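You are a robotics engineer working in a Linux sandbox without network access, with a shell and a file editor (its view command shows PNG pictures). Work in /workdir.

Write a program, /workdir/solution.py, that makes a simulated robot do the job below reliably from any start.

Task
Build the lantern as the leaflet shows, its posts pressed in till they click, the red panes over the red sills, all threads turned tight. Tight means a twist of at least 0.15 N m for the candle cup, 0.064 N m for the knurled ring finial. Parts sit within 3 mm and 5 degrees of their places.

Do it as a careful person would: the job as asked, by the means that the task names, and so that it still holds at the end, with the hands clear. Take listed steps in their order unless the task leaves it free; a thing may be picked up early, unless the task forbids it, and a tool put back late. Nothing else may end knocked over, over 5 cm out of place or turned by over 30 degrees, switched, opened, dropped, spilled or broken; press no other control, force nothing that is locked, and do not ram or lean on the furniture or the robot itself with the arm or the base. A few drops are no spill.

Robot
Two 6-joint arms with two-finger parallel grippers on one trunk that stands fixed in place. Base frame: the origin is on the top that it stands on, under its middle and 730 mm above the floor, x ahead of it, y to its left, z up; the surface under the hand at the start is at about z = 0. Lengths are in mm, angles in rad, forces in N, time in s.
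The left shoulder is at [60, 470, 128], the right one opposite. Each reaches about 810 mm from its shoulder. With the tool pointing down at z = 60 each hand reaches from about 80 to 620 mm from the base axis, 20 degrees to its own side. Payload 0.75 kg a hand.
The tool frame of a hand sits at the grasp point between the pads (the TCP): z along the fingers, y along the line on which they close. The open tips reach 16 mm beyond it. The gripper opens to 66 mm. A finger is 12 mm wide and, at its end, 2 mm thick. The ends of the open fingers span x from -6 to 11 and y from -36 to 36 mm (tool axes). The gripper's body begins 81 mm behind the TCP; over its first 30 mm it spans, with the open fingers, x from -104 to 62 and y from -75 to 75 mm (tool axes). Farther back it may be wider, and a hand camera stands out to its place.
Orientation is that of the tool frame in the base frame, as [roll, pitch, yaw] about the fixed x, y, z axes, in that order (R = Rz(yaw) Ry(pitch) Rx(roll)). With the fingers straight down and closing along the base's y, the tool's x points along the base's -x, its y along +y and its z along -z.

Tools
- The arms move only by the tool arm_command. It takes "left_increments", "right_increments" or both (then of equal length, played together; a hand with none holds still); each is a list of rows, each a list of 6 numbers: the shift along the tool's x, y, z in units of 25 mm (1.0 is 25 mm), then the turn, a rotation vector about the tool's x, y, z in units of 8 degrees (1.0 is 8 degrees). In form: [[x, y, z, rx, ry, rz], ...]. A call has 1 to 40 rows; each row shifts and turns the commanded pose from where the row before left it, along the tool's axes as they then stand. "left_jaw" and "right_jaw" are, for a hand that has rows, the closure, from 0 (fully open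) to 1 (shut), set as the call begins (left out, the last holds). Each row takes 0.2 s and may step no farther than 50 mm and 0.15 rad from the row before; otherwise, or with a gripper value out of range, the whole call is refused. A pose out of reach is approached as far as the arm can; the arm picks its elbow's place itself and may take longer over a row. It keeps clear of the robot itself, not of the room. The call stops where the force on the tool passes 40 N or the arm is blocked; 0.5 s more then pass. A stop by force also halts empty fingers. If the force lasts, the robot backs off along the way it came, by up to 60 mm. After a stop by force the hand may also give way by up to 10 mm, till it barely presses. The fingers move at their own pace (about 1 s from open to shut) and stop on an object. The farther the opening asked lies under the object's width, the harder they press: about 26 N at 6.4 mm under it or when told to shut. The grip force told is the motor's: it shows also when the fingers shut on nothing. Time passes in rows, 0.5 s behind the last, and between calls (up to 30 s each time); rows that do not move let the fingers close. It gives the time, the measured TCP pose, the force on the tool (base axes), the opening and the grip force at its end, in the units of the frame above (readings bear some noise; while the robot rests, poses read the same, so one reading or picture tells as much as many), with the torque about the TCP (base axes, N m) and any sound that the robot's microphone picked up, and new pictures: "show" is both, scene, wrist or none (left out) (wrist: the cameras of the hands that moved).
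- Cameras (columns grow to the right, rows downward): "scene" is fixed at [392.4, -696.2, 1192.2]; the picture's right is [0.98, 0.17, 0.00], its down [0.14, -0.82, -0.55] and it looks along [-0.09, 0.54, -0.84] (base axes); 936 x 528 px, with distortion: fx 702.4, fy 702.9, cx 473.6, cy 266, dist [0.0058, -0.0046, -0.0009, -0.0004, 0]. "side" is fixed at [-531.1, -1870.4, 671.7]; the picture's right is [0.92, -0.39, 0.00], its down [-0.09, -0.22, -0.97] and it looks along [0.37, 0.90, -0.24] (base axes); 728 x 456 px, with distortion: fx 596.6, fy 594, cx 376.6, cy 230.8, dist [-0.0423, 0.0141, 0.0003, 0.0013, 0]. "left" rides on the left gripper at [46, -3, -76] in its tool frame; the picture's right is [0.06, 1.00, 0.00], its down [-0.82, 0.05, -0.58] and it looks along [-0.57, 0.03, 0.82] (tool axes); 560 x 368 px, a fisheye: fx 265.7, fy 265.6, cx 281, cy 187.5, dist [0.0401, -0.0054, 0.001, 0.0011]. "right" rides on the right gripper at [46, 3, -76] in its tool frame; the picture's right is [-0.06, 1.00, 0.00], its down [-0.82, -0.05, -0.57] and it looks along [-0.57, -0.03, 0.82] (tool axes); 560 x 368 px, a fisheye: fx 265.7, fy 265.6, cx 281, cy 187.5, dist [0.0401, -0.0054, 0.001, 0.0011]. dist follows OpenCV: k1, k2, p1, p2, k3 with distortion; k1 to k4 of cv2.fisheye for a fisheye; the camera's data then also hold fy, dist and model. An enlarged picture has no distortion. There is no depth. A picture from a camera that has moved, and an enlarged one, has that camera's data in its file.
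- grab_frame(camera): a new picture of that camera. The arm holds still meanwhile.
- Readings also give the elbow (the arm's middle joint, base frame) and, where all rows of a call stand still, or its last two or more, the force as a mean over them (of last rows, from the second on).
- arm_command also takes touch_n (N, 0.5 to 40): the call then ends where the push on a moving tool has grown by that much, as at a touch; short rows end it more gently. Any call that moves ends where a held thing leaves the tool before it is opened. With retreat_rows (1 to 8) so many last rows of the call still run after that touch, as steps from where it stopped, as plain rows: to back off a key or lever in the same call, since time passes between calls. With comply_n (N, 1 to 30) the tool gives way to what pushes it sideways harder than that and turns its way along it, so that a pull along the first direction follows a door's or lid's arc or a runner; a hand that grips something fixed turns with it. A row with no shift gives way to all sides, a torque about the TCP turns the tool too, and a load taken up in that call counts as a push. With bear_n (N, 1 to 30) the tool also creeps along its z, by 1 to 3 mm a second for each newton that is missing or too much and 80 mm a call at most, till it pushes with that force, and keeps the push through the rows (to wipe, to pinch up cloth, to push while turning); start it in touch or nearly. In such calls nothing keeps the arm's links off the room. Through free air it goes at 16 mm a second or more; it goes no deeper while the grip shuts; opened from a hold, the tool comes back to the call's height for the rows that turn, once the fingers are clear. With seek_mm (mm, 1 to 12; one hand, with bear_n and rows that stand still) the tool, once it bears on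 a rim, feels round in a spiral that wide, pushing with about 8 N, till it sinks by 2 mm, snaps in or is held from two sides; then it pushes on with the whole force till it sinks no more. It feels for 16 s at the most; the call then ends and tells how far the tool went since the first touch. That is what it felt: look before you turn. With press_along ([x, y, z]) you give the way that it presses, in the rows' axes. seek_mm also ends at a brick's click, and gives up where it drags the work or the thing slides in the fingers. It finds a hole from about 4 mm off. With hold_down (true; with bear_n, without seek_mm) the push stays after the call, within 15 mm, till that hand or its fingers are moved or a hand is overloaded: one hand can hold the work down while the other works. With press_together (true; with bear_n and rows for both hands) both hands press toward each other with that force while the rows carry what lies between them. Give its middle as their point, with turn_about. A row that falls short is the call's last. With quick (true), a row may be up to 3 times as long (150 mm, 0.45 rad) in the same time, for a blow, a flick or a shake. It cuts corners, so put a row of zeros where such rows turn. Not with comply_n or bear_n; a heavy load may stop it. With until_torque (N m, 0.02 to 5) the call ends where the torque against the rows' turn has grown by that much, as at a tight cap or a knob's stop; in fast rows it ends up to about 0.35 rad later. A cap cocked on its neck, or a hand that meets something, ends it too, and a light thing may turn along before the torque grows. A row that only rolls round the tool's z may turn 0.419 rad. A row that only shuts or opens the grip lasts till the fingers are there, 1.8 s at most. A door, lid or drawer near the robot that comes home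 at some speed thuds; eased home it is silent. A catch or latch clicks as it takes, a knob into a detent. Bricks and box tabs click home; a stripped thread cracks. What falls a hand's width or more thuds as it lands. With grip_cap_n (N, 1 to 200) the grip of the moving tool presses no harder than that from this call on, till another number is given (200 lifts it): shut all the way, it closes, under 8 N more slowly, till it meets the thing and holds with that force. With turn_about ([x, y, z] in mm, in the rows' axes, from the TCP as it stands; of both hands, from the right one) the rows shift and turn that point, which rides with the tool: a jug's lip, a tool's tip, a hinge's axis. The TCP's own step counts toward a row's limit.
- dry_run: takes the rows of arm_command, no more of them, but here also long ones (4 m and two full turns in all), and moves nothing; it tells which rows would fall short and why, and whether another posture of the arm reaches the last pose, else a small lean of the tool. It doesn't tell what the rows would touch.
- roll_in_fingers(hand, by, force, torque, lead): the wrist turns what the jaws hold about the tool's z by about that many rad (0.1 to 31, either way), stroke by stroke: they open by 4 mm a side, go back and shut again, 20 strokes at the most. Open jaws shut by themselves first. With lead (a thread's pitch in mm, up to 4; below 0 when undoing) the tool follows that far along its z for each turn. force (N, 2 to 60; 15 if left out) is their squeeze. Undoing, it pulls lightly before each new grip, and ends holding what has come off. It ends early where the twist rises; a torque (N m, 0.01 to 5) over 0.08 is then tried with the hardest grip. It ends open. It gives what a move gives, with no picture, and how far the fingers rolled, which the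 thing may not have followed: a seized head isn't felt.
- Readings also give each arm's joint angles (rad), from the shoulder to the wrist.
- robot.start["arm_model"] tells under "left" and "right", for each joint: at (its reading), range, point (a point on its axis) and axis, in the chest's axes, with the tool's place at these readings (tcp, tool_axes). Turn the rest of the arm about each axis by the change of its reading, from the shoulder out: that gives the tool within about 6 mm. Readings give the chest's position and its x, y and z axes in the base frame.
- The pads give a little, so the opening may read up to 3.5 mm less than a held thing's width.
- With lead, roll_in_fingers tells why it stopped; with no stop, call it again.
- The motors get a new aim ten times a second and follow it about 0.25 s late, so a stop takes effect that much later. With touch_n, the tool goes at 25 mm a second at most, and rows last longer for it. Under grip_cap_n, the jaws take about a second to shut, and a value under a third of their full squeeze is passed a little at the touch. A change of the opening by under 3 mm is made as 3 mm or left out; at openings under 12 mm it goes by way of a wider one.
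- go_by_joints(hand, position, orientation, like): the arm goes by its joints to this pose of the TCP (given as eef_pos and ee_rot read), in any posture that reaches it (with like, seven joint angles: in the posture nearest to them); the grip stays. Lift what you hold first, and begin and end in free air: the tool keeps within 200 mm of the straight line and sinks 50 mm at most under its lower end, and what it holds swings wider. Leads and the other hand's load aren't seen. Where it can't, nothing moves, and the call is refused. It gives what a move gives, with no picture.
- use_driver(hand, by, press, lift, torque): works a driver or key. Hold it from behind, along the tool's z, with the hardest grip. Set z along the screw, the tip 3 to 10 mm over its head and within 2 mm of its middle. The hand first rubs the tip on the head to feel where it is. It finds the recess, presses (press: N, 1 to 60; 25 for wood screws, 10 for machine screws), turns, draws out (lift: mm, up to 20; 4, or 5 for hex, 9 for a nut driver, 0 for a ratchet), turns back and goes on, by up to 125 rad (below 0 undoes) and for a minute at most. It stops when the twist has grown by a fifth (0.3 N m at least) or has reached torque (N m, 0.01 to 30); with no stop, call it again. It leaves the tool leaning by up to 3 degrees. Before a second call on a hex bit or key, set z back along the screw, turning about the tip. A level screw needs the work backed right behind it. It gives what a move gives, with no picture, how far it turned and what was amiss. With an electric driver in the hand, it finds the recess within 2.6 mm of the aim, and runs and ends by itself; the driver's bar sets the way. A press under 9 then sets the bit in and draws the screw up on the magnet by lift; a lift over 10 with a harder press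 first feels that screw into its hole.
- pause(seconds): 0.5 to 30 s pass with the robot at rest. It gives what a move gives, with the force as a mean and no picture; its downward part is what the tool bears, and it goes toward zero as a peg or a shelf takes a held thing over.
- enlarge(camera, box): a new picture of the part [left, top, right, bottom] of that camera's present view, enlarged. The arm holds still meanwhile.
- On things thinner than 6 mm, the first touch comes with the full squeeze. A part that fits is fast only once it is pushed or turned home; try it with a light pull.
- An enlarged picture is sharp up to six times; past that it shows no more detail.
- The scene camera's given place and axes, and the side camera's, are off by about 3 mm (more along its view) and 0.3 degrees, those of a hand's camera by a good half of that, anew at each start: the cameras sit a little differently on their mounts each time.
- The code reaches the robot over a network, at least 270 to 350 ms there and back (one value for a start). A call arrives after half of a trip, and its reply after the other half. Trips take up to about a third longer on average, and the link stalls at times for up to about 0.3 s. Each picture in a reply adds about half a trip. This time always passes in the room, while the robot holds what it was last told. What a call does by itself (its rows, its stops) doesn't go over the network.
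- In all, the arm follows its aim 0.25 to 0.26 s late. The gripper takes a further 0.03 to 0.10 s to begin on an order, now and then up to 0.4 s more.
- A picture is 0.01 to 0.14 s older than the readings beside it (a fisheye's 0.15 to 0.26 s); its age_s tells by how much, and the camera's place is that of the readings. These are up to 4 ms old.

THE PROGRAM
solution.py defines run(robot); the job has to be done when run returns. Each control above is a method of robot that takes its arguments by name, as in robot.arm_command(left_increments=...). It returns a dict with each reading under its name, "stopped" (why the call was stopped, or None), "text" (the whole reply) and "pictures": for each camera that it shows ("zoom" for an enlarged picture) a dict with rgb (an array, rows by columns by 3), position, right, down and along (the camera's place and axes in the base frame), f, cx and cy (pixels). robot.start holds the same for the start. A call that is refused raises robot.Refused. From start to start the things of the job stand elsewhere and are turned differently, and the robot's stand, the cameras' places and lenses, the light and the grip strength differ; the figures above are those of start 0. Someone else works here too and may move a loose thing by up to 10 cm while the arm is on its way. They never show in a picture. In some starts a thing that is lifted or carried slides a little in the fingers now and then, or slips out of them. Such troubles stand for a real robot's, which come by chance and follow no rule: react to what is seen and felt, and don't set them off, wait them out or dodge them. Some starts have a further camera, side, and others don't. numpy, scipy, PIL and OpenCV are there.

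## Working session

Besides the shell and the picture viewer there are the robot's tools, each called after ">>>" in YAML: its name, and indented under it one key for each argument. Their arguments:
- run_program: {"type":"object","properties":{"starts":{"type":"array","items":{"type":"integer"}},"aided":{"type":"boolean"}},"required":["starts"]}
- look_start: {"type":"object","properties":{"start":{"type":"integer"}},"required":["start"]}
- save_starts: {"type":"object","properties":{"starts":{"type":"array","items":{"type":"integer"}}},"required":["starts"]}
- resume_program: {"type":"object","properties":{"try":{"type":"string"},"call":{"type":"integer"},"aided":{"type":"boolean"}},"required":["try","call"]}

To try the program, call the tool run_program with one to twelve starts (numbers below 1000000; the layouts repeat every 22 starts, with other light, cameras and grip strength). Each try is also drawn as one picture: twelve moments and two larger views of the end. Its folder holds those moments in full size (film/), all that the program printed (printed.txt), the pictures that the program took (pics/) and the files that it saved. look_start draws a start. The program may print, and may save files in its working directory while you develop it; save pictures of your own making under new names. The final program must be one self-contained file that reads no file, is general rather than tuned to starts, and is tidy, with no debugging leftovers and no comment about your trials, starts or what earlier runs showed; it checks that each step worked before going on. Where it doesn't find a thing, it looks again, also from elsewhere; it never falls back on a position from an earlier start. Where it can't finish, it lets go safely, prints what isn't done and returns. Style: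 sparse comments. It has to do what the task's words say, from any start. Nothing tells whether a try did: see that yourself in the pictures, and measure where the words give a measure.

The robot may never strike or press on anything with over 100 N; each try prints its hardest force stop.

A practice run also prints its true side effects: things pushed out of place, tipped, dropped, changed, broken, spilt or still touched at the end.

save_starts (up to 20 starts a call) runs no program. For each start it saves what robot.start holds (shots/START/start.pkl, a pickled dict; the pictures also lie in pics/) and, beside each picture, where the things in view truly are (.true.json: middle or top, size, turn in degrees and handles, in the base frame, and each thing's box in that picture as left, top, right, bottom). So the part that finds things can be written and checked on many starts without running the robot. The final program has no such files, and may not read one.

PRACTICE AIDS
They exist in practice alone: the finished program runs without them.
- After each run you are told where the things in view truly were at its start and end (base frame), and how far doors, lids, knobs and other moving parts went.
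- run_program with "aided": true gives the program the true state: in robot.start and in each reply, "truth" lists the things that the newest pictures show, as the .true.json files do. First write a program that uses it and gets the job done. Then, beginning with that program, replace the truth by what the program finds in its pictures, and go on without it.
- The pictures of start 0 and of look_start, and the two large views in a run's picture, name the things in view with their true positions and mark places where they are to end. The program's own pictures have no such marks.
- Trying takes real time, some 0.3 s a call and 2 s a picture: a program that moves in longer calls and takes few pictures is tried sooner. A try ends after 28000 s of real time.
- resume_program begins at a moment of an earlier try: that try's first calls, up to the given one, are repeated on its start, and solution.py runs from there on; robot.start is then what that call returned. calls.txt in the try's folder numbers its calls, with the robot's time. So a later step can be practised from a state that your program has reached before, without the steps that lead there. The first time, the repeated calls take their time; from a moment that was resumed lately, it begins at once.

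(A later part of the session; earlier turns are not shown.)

```bash
cd /workdir && cat src/f_kinds.py src/g_bench.py
```

```text
# ---------------------------------------------------------------- how each kind of part is gripped

UNFIT = 100.0


class Kind:
    """A kind of part: the ways, (tilt, spin about its own axis), in which it may be laid down, and others in which it may lie.

    grips: (width, yaws, contacts, cost), where cost(lean, contact) rates a grip for placing; spin: how far it may roll."""

    def __init__(self, shape, turns, safe, likely, *grips, spin=0.0):
        def ways(tilts, step):
            return [rz(yaw * DEG) @ rx(tilt * DEG) @ rz(roll * DEG) for tilt, roll in tilts
                    for yaw in range(0, 360 if tilt % 180 else 360 // turns, step)]

        self.spin = covariance(spin * np.eye(6)[5])
        self.shape, self.turns, self.grips = shape, pose(rz(around(turns))), []
        self.lies, self.rests = ways(safe, 45), ways(safe + likely, 15)
        for width, yaws, contacts, cost in grips:
            for yaw, lean in grid(yaws, range(-170, 181, 10)):
                for contact in contacts:
                    G = pose(down(yaw * DEG, lean * DEG), contact) @ shift(-PAD)
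                    P, half = apply(inv(G), shape.points), EY * (width / 2 + 1)
                    room = PALM.distance(P, 9) - 6, FINGERS[0].distance(P - half, 9), FINGERS[1].distance(P + half, 9)
                    if np.min(room) > 0 and cost(lean, contact) < np.inf:
                        self.grips.append((G, width, cost(lean, contact)))


def prefer(value, best, low, high, rate):
    return rate * abs(value - best) if low <= value <= high else UNFIT


def on_axis(*heights):
    return [(0, 0, z) for z in heights]


POSTS = Kind(POST, 6, [(0, 0), (90, 0)], [(80, 0), (100, 0)],
             (18.4, [30], on_axis(102, 80, 56, 32),
              lambda lean, at: prefer(lean, 20, 0, 60, 0.1) + prefer(at[2], 102, 50, 110, 0.05)), spin=0.3)
PANES = Kind(PANE, 2, [(90, 90)], [(40, 90), (52, 90), (65, 90), (78, 90)],
             (2, [90], [(0, y, z) for y in (-12, 0, 12) for z in (91, 50, 15)],
              lambda lean, at: prefer(lean, 10, -60, 60, 0.03) + prefer(at[2], 91, 80, 100, 0) + abs(at[1]) / 12),
             (58, [0], on_axis(90, 50, 25),
              lambda lean, at: 9 + prefer(lean, 20, -60, 70, 0.03) + prefer(at[2], 90, 80, 100, 0)),
             (58, [0], [(-6.5, 0, z) for z in (50, 25)], lambda lean, at: UNFIT if 70 <= lean <= 110 else np.inf))
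CUPS = Kind(CUP, 24, [(0, 0), (48, 0)], [(180, 0)],
            (44.4, [0], on_axis(22), lambda lean, at: prefer(lean, 10, -40, 50, 0.05)))
CANDLES = Kind(CANDLE, 24, [(0, 0), (90, 0)], [(180, 0)],
               (36, [0], on_axis(32, 12), lambda lean, at: prefer(lean, 20, -60, 70, 0.04) + prefer(at[2], 32, 30, 40, 0)))
RINGS = Kind(RING, 6, [(0, 0)], [],
             (11.35, [0], [(0, side * SILL_CIRCLE, 6.5) for side in (1, -1)], lambda lean, at: prefer(lean, 10, -40, 50, 0.05)))
DOMES = Kind(DOME, 6, [(0, 0)], [(8, 0)],
             (23.8, [0, 20, 40], on_axis(77), lambda lean, at: prefer(lean, 25, -30, 80, 0.04)))
FINIALS = Kind(FINIAL, 2, [(0, 0), (104, 0), (97, 35), (97, -35)], [(88, 90)],
               (24.2, range(0, 180, 15), on_axis(8), lambda lean, at: prefer(lean, 45, -30, 95, 0.03)),
               (28.4, [90], [(0, y, 28) for y in (-2, 2)], lambda lean, at: UNFIT), spin=0.3)


# ---------------------------------------------------------------- the bench: what stands where, and ways round it

FAR, UNSEEN_HEIGHT = 45.0, 135.0
ROOM = blocks_shape(500, ((-900, 900), (-900, 900), (-80, -BOARD_TOP)), ((400, 500), (-900, 900), (-20, 1000)),
                    ((315, 400), (-900, 310), (290, 400)), ((-900, 900), (580, 680), (-20, 1000)),
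                    ((-900, -192), (536, 600), (332, 384)),
                    [(x, y, z) for x, z in ((176, -10), (325, 262), (380, 262), (380, -10)) for y in (-235, 235)])
MAST = blocks_shape(500, np.vstack([polygon(58, 8), polygon(58, 8, 110), polygon(40, 8, 700, at=(-60, 0, 0))]))
PEDESTAL = blocks_shape(500, np.vstack([polygon(108, 8, z) for z in (0, 20)]), ((-205, -70), (-50, 50), (0, 70)),
                        np.vstack([polygon(66, 8, z) for z in (0, 165)]))
# Balls (x, y, z, r) on a hand and at its arm's foot, which the robot keeps apart by its own readings.
HAND_GUARD, FOOT_GUARD = (np.vstack([balls, np.multiply(balls, [1, -1, 1, 1])]) for balls in (
    [(0, 34, -30, 42), (-3, 34, -83, 58), (42, 13, -120, 46), (-84, 41, -123, 17)], [(36, 24, 54, 65), (-19, 31, 57, 72)]))
SIGHT = polar(1, -17 * DEG)[[1, 2, 0]]


class Thing:
    """firm: it may serve as a landmark; sunk: how deep it stands in a rack; last: where it was lost; home: where it was taken."""

    def __init__(self, name, shape, T=None, kind=None, firm=False, sunk=0.0):
        self.name, self.shape, self.T, self.kind, self.firm, self.sunk = name, shape, T, kind, firm, sunk
        self.placed, self.last, self.home = False, None, None

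    def lose(self):
        self.T, self.last, self.firm = None, self.centre, False

    @property
    def figure(self):
        """Its shape without what depends on how far it has been screwed."""
        return KNURL if self.shape is FINIAL else self.shape

    @property
    def spin(self):
        """The covariance of a roll about its own axis that may have gone unseen."""
        return self.kind.spin * (self.kind is not POSTS or self.T[2, 2] < 0.9)

    @property
    def centre(self):
        return apply(self.T, self.shape.middle)

    @property
    def corners(self):
        return apply(self.T, self.shape.corners)


def kit_at(T):
    """The board with the things that have set places on it."""
    things = [Thing('board', BOARD, T, firm=True), Thing('base', BASE, T @ pose(rz(30 * DEG)), firm=True)]
    things += [Thing('post', POST, T @ pose(rz(30 * DEG), (x, y, 0)), POSTS, True, POST_RACK[4]) for x, y in POST_HOLES]
    return things + [Thing('pane', PANE, T @ pose(ry(-1.5 * DEG), (x, y, 0)), PANES, False, PANE_RACK[4]) for x, y in PANE_SLOTS]


def models(things):
    return [(t.shape, t.T) for t in things]


def find_kit(view):
    """Where the board lies."""
    starts = shift(grid((300, 400), (-70, 40, 150), [BOARD_TOP]))
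    fits = [Fit(view, models(kit_at(T)), T, (40, 40, 3, 0.004, 0.004, 0.12), effort=0) for T in starts]
    T = max(fits, key=lambda fit: fit.score).T
    return Fit(view, models(kit_at(T)), T, (6, 6, 5, 0.005, 0.005, 0.015)).T


def fit_widely(view, things, frame, sigma, wider, others, enough):
    """A fit within sigma or, if that is poor and this clearly better, one within a wider spread."""
    fit = Fit(view, things, frame, sigma, others)
    if fit.count > 15 and fit.score < enough:
        wide = Fit(view, things, frame, wider, others)
        return wide if wide.proof > 0.35 and wide.score + wide.proof > fit.score + fit.proof + 0.12 else fit
    return fit


def strain(Q, slack=0.0):
    """How awkward each posture is; endless where it passes the joints' limits by more than slack."""
    room = np.minimum(Q - JOINT_LOW, JOINT_HIGH - Q)
    cost = 30 * (np.maximum(0.3 - room, 0) ** 2).sum(-1) + 0.6 * Q[..., 3] ** 2 + 0.3 * Q[..., 5] ** 2
    return np.where(room.min(-1) > -slack, cost, np.inf)


def cheapest(bounds, price, most=np.inf):
    """The lowest price and its index; prices are dear to work out, and none lies under its bound."""
    best = most, None
    for i in np.argsort(bounds):
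        if bounds[i] >= best[0]:
            break
        cost = price(i)
        best = (cost, i) if cost < best[0] else best
    return best


def arc(a, b):
    return norm((b - a) * [400, 500, 350, 120, 200, 80])


class Bench:
    def __init__(self, robot):
        self.robot, self.things, self.heard = robot, [], set()
        self.arms = [Arm(robot, name, self.heard) for name in ('left', 'right')]
        self.random = np.random.default_rng(0)

    def other(self, arm):
        return self.arms[arm is self.arms[0]]

    def free_arm(self, at):
        """The arm to look at a place with."""
        arm = self.arms[int(at[1] < 0)]
        return self.other(arm) if arm.held else arm

    def standing(self, but=()):
        """All things whose place is known; those in a hand go with it."""
        for arm in self.arms:
            if arm.held:
                arm.held.T = arm.tool() @ arm.hold
        return [t for t in self.things if t.T is not None and t not in but]

    # ------------------------------------------------------------ looking

    def picture(self, arm, points=None):
        """A picture from a hand, enlarged round some points if they are given."""
        arm.lens.T = arm.tool() @ arm.camera_on_tool()
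        if points is None:
            view = View(self.robot.grab_frame(camera=arm.name)['pictures'][arm.name])
        else:
            view = View(self.robot.enlarge(camera=arm.name, box=arm.lens.box(points))['pictures']['zoom'])
        view.T, view.arm = arm.lens.T, arm
        view.blockers = [(s, inv(view.T) @ T, 1.5) for s, T in arm.parts()[3:] + self.other(arm).parts()]
        return view

    def look(self, arm, points=None, marks=None):
        """A picture whose camera has been placed by the things that stand firm in it."""
        view = self.picture(arm, points)
        marks = marks or [t for t in self.standing() if t.firm]
        frame, spread, others = shift(arm.tool()[:3, 3]), 1.5 * arm.spread(), models(self.standing(marks))
        fit = fit_widely(view, models(marks), frame, spread, 2 * spread, others, 0.6 if points is None else 0.75)
        view.placed = fit.sound and fit.count > 40
        view.cov = carry(fit.cov if view.placed else spread, frame, np.eye(4))
        if view.placed:
            view.T = inv(fit.M) @ view.T
            arm.learn(view.T, fit.info)
        return view

    def vantage(self, arm, points, distance=220, rise=60 * DEG, company=None, shun=(), doubt=np.eye(3)):
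        """Takes a hand's camera to where it sees these points well, if it is not at such a place already.

        It avoids looking from the side of the places in shun, or along a direction in which doubt passes 1."""
        centre = points.mean(0)
        yaw, lean, far = grid(np.arange(-90, 91, 15) * DEG, np.arange(-60, 91, 15) * DEG, (0.85, 1, 1.25, 1.6)).T
        T = pose(down(yaw + heading(centre - arm.chain.shoulder), lean), centre)
        Q = np.vstack([arm.q, arm.solve(T @ shift(-arm.mount[:3, 3] - distance * far[:, None] * SIGHT))])
        eyes = apply(arm.tool(Q), arm.mount[:3, 3])
        sight = unit(centre - eyes)
        bounds = strain(Q) + 3 * np.abs(np.log(norm(centre - eyes) / distance)) + arc(arm.q, Q) / 400
        bounds += 10 * (np.arcsin(-sight[:, 2]) - rise) ** 2
        bounds += sum(8 * np.maximum(np.abs(sight @ unit(centre - eye)) - 0.6, 0) for eye in shun)
        bounds -= 3 * np.log(np.minimum((sight @ np.linalg.inv(doubt) * sight).sum(1), 1))
        if any(t.T is None for t in self.things):
            bounds[arm.tool(Q)[:, 2, 3] < UNSEEN_HEIGHT] = np.inf
        bounds[0] += -1 if sight[0] @ arm.tool()[:3, :3] @ SIGHT > np.cos(13 * DEG) else np.inf
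        screens = self.other(arm).parts() + models(t for t in self.standing() if norm(t.centre - centre) > 1)

        def price(i):
            if self.clearance(arm, Q[i], company=company).min() < (16 if i == 0 else 22):
                return np.inf
            hidden = [s.hides(apply(inv(U), eyes[i]), apply(inv(U), points), -1) for s, U in screens]
            return bounds[i] - 5 * np.log(1 - 0.98 * np.any(hidden, 0).mean())

        best = cheapest(bounds, price)[1]
        if best is None:
            raise Trouble('no place to look from')
        if best:
            self.travel(arm, Q[best], jaw=None if arm.held else JAW)

    # ------------------------------------------------------------ keeping clear

    def clearance(self, arm, Q, opening=None, but=(), company=None, laden=True):
        """The room round the arm at each set of joint angles; company stands in for the other arm."""
        Q, other = np.reshape(Q, (-1, 6)), self.other(arm)
        parts = arm.parts(Q, opening) + ([(arm.held.shape, arm.tool(Q) @ arm.hold)] if arm.held and laden else [])
        P = np.concatenate([apply(T, shape.points) for shape, T in parts], 1)
        berth = np.repeat([12, 10, 5, 0, 0, 0][:len(parts)], [len(shape.points) for shape, T in parts])
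        hand = berth < 10
        least = UPPER_ARM.distance(apply(inv(parts[0][1]), P[:, hand]).reshape(-1, 3), FAR).reshape(len(Q), -1).min(1)
        apart = norm(apply(inv(arm.foot) @ arm.chain.fk(Q), HAND_GUARD[:, :3])[:, :, None] - FOOT_GUARD[:, :3])
        least = np.minimum(least, 0.7 * (apart - HAND_GUARD[:, 3:] - FOOT_GUARD[:, 3]).min((1, 2)))
        obstacles = models(self.standing([*but, arm.held, other.held])) + [(ROOM, self.things[0].T), (MAST, np.eye(4))]
        obstacles += [(PEDESTAL, a.foot) for a in self.arms]
        for shape, T in obstacles + (other.bulk() if company is None else company):
            near = norm(P - apply(T, shape.middle)) < norm(shape.high - shape.middle) + FAR
            near &= hand | (shape is not PEDESTAL)
            if near.any():
                d = np.full(near.shape, 2 * FAR)
                d[near] = shape.distance(apply(inv(T), P[near]), FAR + 12)
                least = np.minimum(least, (d - berth).min(1))
        return np.minimum(least, FAR)

    def route(self, arm, goal, opening=None, margin=20):
        """A path of joint angles from here to the goal that keeps clear of everything, or None."""
        ends = np.array([arm.q, goal])
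        openings = {arm.opening, arm.opening if opening is None else opening}

        def room(Q):
            return np.min([self.clearance(arm, Q, o) for o in openings], 0)

        tips, tight = arm.tool(ends)[:, :3, 3], room(ends)

        def free(a, b):
            Q = np.linspace(a, b, int(arc(a, b) / 16) + 2)
            for part in (Q[2::5], Q):
                needed = (tight - 1.5 + 0.15 * norm(arm.tool(part)[:, None, :3, 3] - tips)).min(1)
                if len(part) and (room(part) < np.minimum(margin, needed)).any():
                    return False
            return True

        if free(*ends):
            return [goal]
        trees = [[[ends[0]]], [[ends[1]]]]
        for attempt in range(160):
            tree, rest = trees[attempt % 2], trees[1 - attempt % 2]
            branch = tree[self.random.integers(len(tree))] if attempt > 20 else tree[0]
            wide = min(1.0, attempt // 2 / 20)
            rise = shift(EZ * self.random.uniform(40, 110)) @ arm.tool(branch[-1])
            via = arm.solve(rise) + wide * self.random.normal(size=6) * [0.25, 0.15, 0.25, 0.2, 0.3, 0.4]
            via = np.clip(via, JOINT_LOW, JOINT_HIGH)
            if free(branch[-1], via):
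                tree.append(branch + [via])
                for other in sorted(rest, key=lambda b: arc(b[-1], via))[:3]:
                    if free(via, other[-1]):
                        path = tree[-1] + other[::-1]
                        return (path[::-1] if attempt % 2 else path)[1:]

    def travel(self, arm, goal, jaw=None, insist=True):
        """Takes an arm through free air to these joint angles; the other one makes way if it has to."""
        other = self.other(arm)
        arm.bias = np.eye(4)
        path = self.route(arm, goal, jaw)
        if path is None and insist:
            self.park(other)
            path = self.route(arm, goal, jaw)
        path = path or self.route(arm, goal, jaw, 8)
        if path is None:
            raise Trouble('no clear way for the %s arm' % arm.name)
        arm.follow(path, jaw=jaw)

    def park(self, arm):
        at = np.array([350, np.sign(arm.chain.shoulder[1]) * 340, 270])
        goal = arm.solve(pose(down(heading(at - arm.chain.shoulder), 15 * DEG), at))
        if arc(arm.q, goal) > 40:
            self.travel(arm, goal, insist=False)

    def make_way(self, arm, Q):
        """Parks the other arm if it is where this one is going to be."""
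        other = self.other(arm)
        if self.clearance(other, other.q, company=[p for q in Q for p in arm.bulk(q)]).min() < 16:
            self.park(other)
```

```bash
cd /workdir && cat src/i_hands.py
```

```text
# ---------------------------------------------------------------- taking and placing

STANDOFF, LIFT, HOVER, THIN = 45.0, 24.0, 14.0, 5.0
GAPES = 18, 13, 8
SLIP = np.array([2.5, 1, 2.5, 0.015, 0.045, 0.015])


def spare(width, more=GAPES[0]):
    return min(width + more, JAW)


class Seat:
    """Where a part belongs on its carrier, in any of some poses.

    Coming down, the part meets it at height depth, is caught below height entry, and is let go at height drop or lower."""

    def __init__(self, carrier, local, depth=0.0, entry=0.0, width=20.0, within=1.0, drop=0.0, threaded=False):
        self.carrier, self.local, self.width, self.within = carrier, local, width, within
        self.depth, self.entry, self.drop, self.rise = depth, entry, drop, depth + HOVER - drop
        self.final, self.threaded, self.part, self.tight = carrier.placed, threaded, None, False

    @property
    def poses(self):
        return self.carrier.T @ self.local

    def mouth(self, more=0.0):
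        """Points round the place where the part goes in."""
        r = self.width + more
        return self.poses[0][:3, 3] + np.vstack([polygon(r, 6, self.depth + z) for z in (1 - 0.4 * more, 0.5 * r + 10)])

    def error(self, T):
        """How far pose T is from the nearest of the seat's; a round part may be turned any way."""
        errors = gap(self.poses, T)
        return errors[norm(errors[:, 3:]).argmin()] * [1, 1, 1, 1, 1, len(self.local) <= 6]

    def nearest(self, T):
        return moved(T, -self.error(T))

    def has_caught(self, T):
        error = self.error(T)
        return error[2] < self.entry and norm(error[:2]) < 4 and norm(error[3:]) < 8 * DEG


class Hands(Finder):
    def lantern(self):
        return [t for t in self.things if t.placed]

    def holder(self):
        return next((arm for arm in self.arms if arm.held), None)

    def stations(self, arm, tools, rise, slack=0.0):
        """Joint angles for coming in along the fingers, gripping and lifting, and how awkward they are."""
        Q = arm.solve(np.stack([tools @ shift(-EZ * d) for d in (STANDOFF, STANDOFF / 2, 0)]
                               + [shift(EZ * h) @ tools for h in (rise / 2, rise)], -3))
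        smooth = np.abs(np.diff(Q, axis=-2)).max((-1, -2)) < 0.7
        return Q, np.where(smooth, strain(Q, slack).max(-1), np.inf)

    def best_turn(self, arm, thing, tools, width, rise, least=0.5, slack=0.0):
        (Q, bounds), opening = self.stations(arm, tools, rise, slack), spare(width, GAPES[-1])

        def price(i):
            room = self.clearance(arm, Q[i, 2], opening, [thing], [], False)[0]
            if room > least:
                room = min(room, self.clearance(arm, Q[i], opening, [thing], [], False).min())
            return bounds[i] + 30 / (room - least + 2) if room > least else np.inf
        return cheapest(bounds, price)

    def gape(self, arm, Q, thing, width):
        """The opening that leaves the fingers most room, between a thing and what lies round it."""
        def room(opening):
            return min((opening - width) / 2, self.clearance(arm, Q, opening, [thing], [], False).min() + 4)
        return max((spare(width, more) for more in GAPES), key=lambda opening: room(opening) + 0.05 * opening)

    def plan(self, thing, seat, most=UNFIT):
        """The cost of the arm and grip that best serve a thing both where it lies and at a seat, and that choice."""
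        kind, choices = thing.kind, []
        lowered = shift(EZ * seat.drop) @ seat.poses
        for arm in self.arms:
            for G, width, cost in () if arm.held else kind.grips:
                cost = cost if seat.final else min(0.3 * cost, 2)
                if cost < UNFIT:
                    ends = (thing.T @ kind.turns @ G, width, thing.sunk + LIFT), (lowered @ G, width, seat.rise)
                    bound = cost + sum(self.stations(arm, e[0], e[2])[1].min() for e in ends)
                    choices.append([bound, cost, arm, G, width, ends])

        def price(i):
            _, cost, arm, G, width, ends = choices[i]
            there, turn = self.best_turn(arm, thing, *ends[0])
            choices[i][3] = None if turn is None else kind.turns[turn] @ G
            return np.inf if turn is None else cost + there + self.best_turn(arm, thing, *ends[1])[0]

        cost, best = cheapest([c[0] for c in choices], price, most)
        return cost, best is not None and choices[best][2:5]

    def refit(self, thing, view, sigma, shape=None):
        frame = shift(thing.centre)
        cov = covariance(sigma) + carry(thing.spin, thing.T, frame) * (not shape)
        return Fit(view, [(shape or thing.shape, thing.T)], frame, cov, models(self.standing([thing])))

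    def approach(self, thing, arm, G, width):
        """Brings the open fingers close before a thing, measuring it on the way; gives the grip as it then lies."""
        Q, giver = self.stations(arm, thing.T @ G, thing.sunk + LIFT)[0], self.holder()
        if not giver:
            self.make_way(arm, Q)
        self.travel(arm, Q[0], jaw=self.gape(arm, Q[:3], thing, width))
        thing.firm = False
        for back, sigma in ((STANDOFF, 4), (18, 1.5)):
            if back < STANDOFF:
                arm.slide(thing.T @ G @ shift(-EZ * back))
            fit = self.refit(thing, self.look(arm), sigma * np.array([1, 1, 0.7, 0.01, 0.01, 0.02]))
            if not fit.sound and (width > THIN or fit.score < 0.5):
                thing.lose()
                raise Trouble('the %s is not where it was' % thing.name)
            roll = rotvec(thing.T[:3, :3].T @ fit.T[:3, :3])[2] * thing.spin.any()
            thing.T, G = fit.T, pose(rz(-roll)) @ G
            if giver:
                giver.hold = inv(giver.tool()) @ fit.T
            if norm(gap(arm.tool(), thing.T @ G @ shift(-EZ * back))[:3]) > 4:
                arm.slide(thing.T @ G @ shift(-EZ * back))
        return G

    def take(self, thing, arm, G, width):
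        G, giver, board = self.approach(thing, arm, G, width), self.holder(), self.things[0]
        by_tips = thing.kind is PANES and abs(apply(G, PAD)[0]) > 2
        arm.slide(thing.T @ G, pace=6)
        arm.settle(thing.T @ G, within=(1.5, 1.5, (0.7 if by_tips else 1.5) * DEG), tries=3)
        if by_tips:
            arm.follow([arm.q], push=-EZ * 10)
        arm.grip(0)
        if abs(arm.opening - width + 1.5) > 4 or arm.opening < 0.3:
            thing.lose()
            raise Trouble('the fingers missed the %s' % thing.name)
        if thing.sunk or thing.kind is not PANES:
            thing.home = Seat(board, inv(board.T) @ thing.T @ thing.kind.turns, thing.sunk, thing.sunk - 3, 30)
        miss = gap(np.eye(4), inv(thing.T @ G @ shift(PAD)) @ arm.tool() @ shift(PAD)) * [1, 0, 1, 0, 1, 0]
        arm.held, arm.hold, arm.least_opening = thing, inv(G @ motion(shift(PAD), miss)), max(arm.opening - 5, 0.3)
        arm.first_hold = arm.hold
        if giver:
            giver.held = None
            giver.grip(spare(giver.opening))
            self.withdraw(giver)
        arm.slide(shift(EZ * (thing.sunk + LIFT)) @ arm.tool(), pace=8)
        self.inspect(arm)

    def slip(self, arm, share=1.0):
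        """The covariance of a slip in the fingers, along the held thing's axes."""
        return carry(share * SLIP, shift(PAD), arm.hold)

    def gauge(self, arm, view, noise):
        """Corrects the held thing's pose by a picture that may be off by noise; tells whether it was seen."""
        arm.hold_doubt = arm.hold_doubt + arm.held.spin
        others, T, doubt = models(self.standing([arm.held])), arm.held.T, arm.hold_doubt + noise
        fit = fit_widely(view, [(arm.held.shape, T)], T, doubt, doubt + self.slip(arm, 3), others, 0.75)
        if fit.sound:
            gain = np.eye(6) - noise @ fit.prior
            arm.hold = arm.hold @ motion(np.eye(4), gain @ fit.x)
            arm.hold_doubt = gain @ noise + gain @ fit.cov @ gain.T
        return fit.sound

    def inspect(self, arm, marks=None):
        """Measures the held thing afresh in the hand's own picture, unless that shows only its edge."""
        view, arm.hold_doubt = self.look(arm, marks=marks), self.slip(arm)
        if arm.opening > THIN:
            self.gauge(arm, view, covariance(np.repeat([0.3, 0.003], 3)))
        arm.hold_doubt += carry(2 * view.cov, np.eye(4), arm.tool() @ arm.hold) + covariance(np.repeat([1, 0.005], 3))

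    def watch(self, arm, seat):
        """Measures the held thing from the other hand, which goes round to a side that settles what is in doubt."""
        other, T, shun = self.other(arm), arm.tool() @ arm.hold, []
        arm.hold_doubt += covariance(np.repeat([0.25, 0.002], 3))
        doubt = T[:3, :3] @ arm.hold_doubt[:3, :3] @ T[:3, :3].T / (0.7 * seat.within) ** 2
        Q = self.stations(arm, shift(EZ * seat.drop) @ seat.nearest(T) @ inv(arm.hold), seat.rise)[0]
        company = [part for q in (arm.q, *Q[::2]) for part in arm.bulk(q)]
        for attempt in range(3):
            self.vantage(other, seat.mouth(), 190 + seat.width, 30 * DEG, company, shun, doubt)
            view = self.look(other, seat.mouth(35), seat.final and self.lantern())
            shun.append(view.T[:3, 3])
            sight, skew = pose(pointing(T[:3, 3] - shun[-1]), T[:3, 3]), 0.8 / seat.width
            if view.placed and self.gauge(arm, view, carry([0.25, 0.25, 4, skew, skew, 0.002], sight, T)):
                return arm.tool() @ arm.hold
        raise Trouble('the %s cannot be seen at its place' % arm.held.name)

    def bring(self, arm, seat):
        """Takes the held thing over its seat; gives the pose chosen for it."""
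        tools = shift(EZ * seat.drop) @ seat.poses @ inv(arm.hold)
        turn = self.best_turn(arm, arm.held, tools, arm.opening, seat.rise, -2, 0.1)[1]
        if turn is None:
            raise Trouble('the %s cannot be put in as it is held' % arm.held.name)
        Q = self.stations(arm, tools[turn], seat.rise)[0]
        self.make_way(arm, Q)
        self.travel(arm, Q[-1])
        return seat.poses[turn]

    def line_up(self, arm, seat, point):
        """Steers the held thing, by eye, to just over a point that is given from its seat."""
        self.inspect(arm, seat.final and self.lantern())
        for attempt in range(9):
            T, before, lax = self.watch(arm, seat), arm.q, max(attempt / 3, 1)
            if seat.threaded and seat.has_caught(T):
                return
            error, fall = seat.error(T) - np.r_[point, 0, 0, 0], arm.jacobian(arm.hold[:3, 3])[:, 1]
            aside = norm(error[:2] - fall[:2] / fall[2] * error[2])
            if aside > lax * seat.within or not 1 < error[2] < 9.5 or norm(error[3:]) > lax * 1.2 * DEG:
                if error[2] < 0.5:
                    arm.slide(shift(EZ * (5 - error[2])) @ arm.tool(), pace=6)
                goal = shift(point) @ seat.nearest(T) @ inv(arm.hold)
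                if error[2] > 11 or aside > 8:
                    arm.slide(shift(EZ * 7) @ goal, pace=6)
                arm.settle(goal, arm.hold[:3, 3], above=5.5, within=(0.6 * seat.within, 1.8, 0.7 * DEG))
            if arm.q is before and np.linalg.eigvalsh(arm.hold_doubt[:3, :3])[-1] < (lax * seat.within) ** 2:
                return
        raise Trouble('the %s cannot be lined up' % arm.held.name)

    def enters(self, arm, seat):
        """Dips the thing that has been lined up, and tells whether its seat has taken it."""
        funnel = seat.depth - seat.entry
        for excess, tolerance in ((2.5 + 0.35 * funnel, np.inf), (4, seat.within + 0.15 * funnel)):
            error = seat.error(arm.tool() @ arm.hold)
            if error[2] > seat.entry - 0.3 and norm(error[:2]) < tolerance:
                arm.dip(error[2] - seat.entry + excess)
        arm.hold_doubt += self.slip(arm, 0.3)
        T = self.watch(arm, seat)
        if seat.has_caught(T) and seat.entry > 40:
            arm.slide(shift(EZ * (seat.entry - 22)) @ seat.nearest(T) @ inv(arm.hold), pace=5, free=False)
            arm.hold_doubt += self.slip(arm, 0.3)
            T = shift(EZ * 12) @ self.watch(arm, seat)
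        return seat.has_caught(T)

    def insert(self, arm, seat):
        """Starts the held thing into its seat; where it sticks, it is raised and tried a little to one side."""
        error = seat.error(arm.tool() @ arm.hold)
        if norm(error[:2]) > 15 or norm(error[3:]) > 10 * DEG or error[2] > seat.depth + HOVER:
            self.bring(arm, seat)
        for attempt in range(6):
            self.line_up(arm, seat, polar(min(0.4 * attempt, 1.2), 2.4 * attempt, seat.depth))
            hovering = arm.tool()
            with suppress(Trouble):
                if self.enters(arm, seat):
                    return
            arm.slide(hovering, pace=6, free=False)
        raise Trouble('the %s does not go in' % arm.held.name)

    def lower(self, arm, seat):
        """Guides a thing that has entered its seat down, as far as the fingers have room."""
        T = arm.tool() @ arm.hold
        heights = np.linspace(seat.error(T)[2], 0.5, 30)
        tools = shift(EZ * heights[:, None]) @ seat.nearest(T) @ inv(arm.hold)
        room = self.clearance(arm, arm.solve(tools), spare(arm.opening), laden=False)
        last = np.cumprod((room > 2.5) | (heights >= min(seat.drop, heights[0])) | (not seat.drop)).sum() - 1
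        if heights[0] - heights[last] > 1.5:
            arm.slide(tools[last], pace=5, free=False)

    def release(self, arm):
        thing = arm.held
        thing.T, thing.sunk, arm.held = arm.tool() @ arm.hold, 0.0, None
        return thing

    def let_go(self, arm, seat):
        seat.part = self.release(arm)
        seat.part.sunk = seat.depth
        arm.grip(self.gape(arm, arm.q, seat.part, arm.opening))

    def withdraw(self, arm):
        ends = arm.tool() @ shift(np.outer(np.arange(5, STANDOFF + 1, 5), -EZ))
        arm.slide(ends[max(np.cumprod(within_limits(arm.solve(ends), 0.08)).sum() - 1, 0)])

    def set_down(self, arm, seat):
        if seat.depth:
            self.insert(arm, seat)
            self.lower(arm, seat)
        else:
            goal = self.bring(arm, seat)
            for height, pace in ((6, 6), (0, 3)):
                self.inspect(arm)
                arm.slide(shift(EZ * height) @ goal @ inv(arm.hold), pace)
            arm.settle(goal @ inv(arm.hold), within=(2, 1, 2 * DEG), tries=2)
        self.let_go(arm, seat)
        self.withdraw(arm)

    def plan_among(self, things, *job):
        """The plan for a time when these things will be standing."""
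        present, self.things = self.things, things
        result = self.plan(*job)
        self.things = present
        return result

    def roomy_spots(self, thing, coming=()):
        spots = grid(np.arange(120, 500, 30), np.arange(-420, 450, 30), [30])
        solids = [(shape, T) for shape, T in self.screens([thing]) + models(coming) if shape not in (ROOM, BOARD)]
        room = np.min([shape.distance(apply(inv(T), spots), 200) for shape, T in solids], 0)
        rim = polygon(norm(thing.kind.lies[0][:2] @ (thing.shape.high - thing.shape.middle)) + 15, 8)
        level = np.ptp([self.ground(spots + step) for step in rim], axis=0) == 0
        chosen = []
        for spot in spots[np.argsort(norm(spots - [200, 0, 0]) / 8 - np.minimum(room, 110) * level)]:
            if len(chosen) < 6 and all(norm(spot - other) > 55 for other in chosen):
                chosen.append(spot)
        return chosen

    def stop_at(self, thing, at, ways):
        board, poses = self.things[0], [self.lying_way(thing, R, at, self.ground(at)) @ thing.kind.turns for R in ways]
        return Seat(board, inv(board.T) @ np.vstack(poses))

    def lay_out(self, thing, seat, coming=()):
        """Lays a thing down in a roomy place, so that it can be taken in a grip that serves its seat."""
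        T, best = thing.T, (UNFIT, None, None)
        for at in self.roomy_spots(thing, coming):
            for R in thing.kind.lies:
                stop = self.stop_at(thing, at, [R])
                thing.T = stop.poses[0]
                later, choice = self.plan_among([*self.things, *coming], thing, seat, best[0])
                thing.T = T
                if choice:
                    first, choice = self.plan(thing, stop, best[0] - later)
                    best = (first + later, choice, stop) if choice else best
            if best[1]:
                self.take(thing, *best[1])
                return self.set_down(best[1][0], best[2])
        raise Trouble('no way to grip the %s' % thing.name)

    def hold_out(self, arm, air):
        """Holds a pane where the other hand gets at its free end best; gives all that this hand then has to mind."""
        if apply(inv(arm.hold), PAD)[2] > 0.6 * PANE_HEIGHT:  # it is the same either way up
            arm.hold = arm.first_hold = arm.hold @ pose(rx(np.pi), 2 * PANE.middle)
        usual = min(PANES.grips, key=lambda grip: grip[2])[0]
        Q = arm.solve(air.poses @ inv(arm.hold))
        costs = strain(Q) + self.stations(self.other(arm), air.poses[:, None] @ PANES.turns @ usual, LIFT)[1].min(1)
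        best = cheapest(costs, lambda i: costs[i] if self.clearance(arm, Q[i], company=[]) > 25 else np.inf)[1]
        if best is None:
            raise Trouble('no room to hand the %s over' % arm.held.name)
        with suppress(Trouble):
            arm.slide(shift(EZ * max(150 - arm.tool()[2, 3], 1)) @ arm.tool())
        self.make_way(arm, Q[[best]])
        self.travel(arm, Q[best])
        return self.standing() + [Thing('hand', *part) for part in arm.parts()]

    def hand_over(self, thing, seat):
        """Takes a fallen pane any way it can be taken, and passes it from hand to hand till the grip serves its seat."""
        yaw, tilt, roll, y = grid(around(12), np.arange(35, 100, 20) * DEG, around(4), (-200, -120, 0)).T
        poses = pose(rz(yaw) @ ry(tilt) @ rz(roll), np.outer(y, EY) + [310, 0, 235]) @ shift(-thing.shape.middle)
        air = Seat(self.things[0], inv(self.things[0].T) @ poses)
        choice, air.final = self.plan(thing, air)[1], True
        for attempt in range(3):
            if not choice:
                break
            self.take(thing, *choice)
            present = self.hold_out(choice[0], air)
            choice = self.plan_among(present, thing, seat)[1]
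            if choice:
                return self.take(thing, *choice)
            choice = self.plan_among(present, thing, air)[1]
        raise Trouble('no way to grip the %s' % thing.name)

    def put_aside(self, arm):
        """Puts the held thing back where it came from, or else on any free spot."""
        thing = arm.held
        for stop in [thing.home] + [self.stop_at(thing, at, thing.kind.lies) for at in self.roomy_spots(thing)]:
            with suppress(Trouble):
                return self.set_down(arm, stop)
            self.free(arm)
            if not arm.held:
                return

    def free(self, arm):
        """After a mishap: finds out whether the hand still holds its part, and backs an empty one away."""
        if arm.held:
            with suppress(Trouble):
                arm.grip(0)
            arm.least_opening = max(arm.opening - 5, 0.3)
            if arm.opening < 0.3:
                self.release(arm).lose()
            elif arm.opening < THIN:
                arm.hold = arm.first_hold
        if not arm.held and (arm.opening < JAW - 1 or self.clearance(arm, arm.q)[0] < 12):
            with suppress(Trouble):
                arm.grip(spare(arm.opening))
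                self.withdraw(arm)
```

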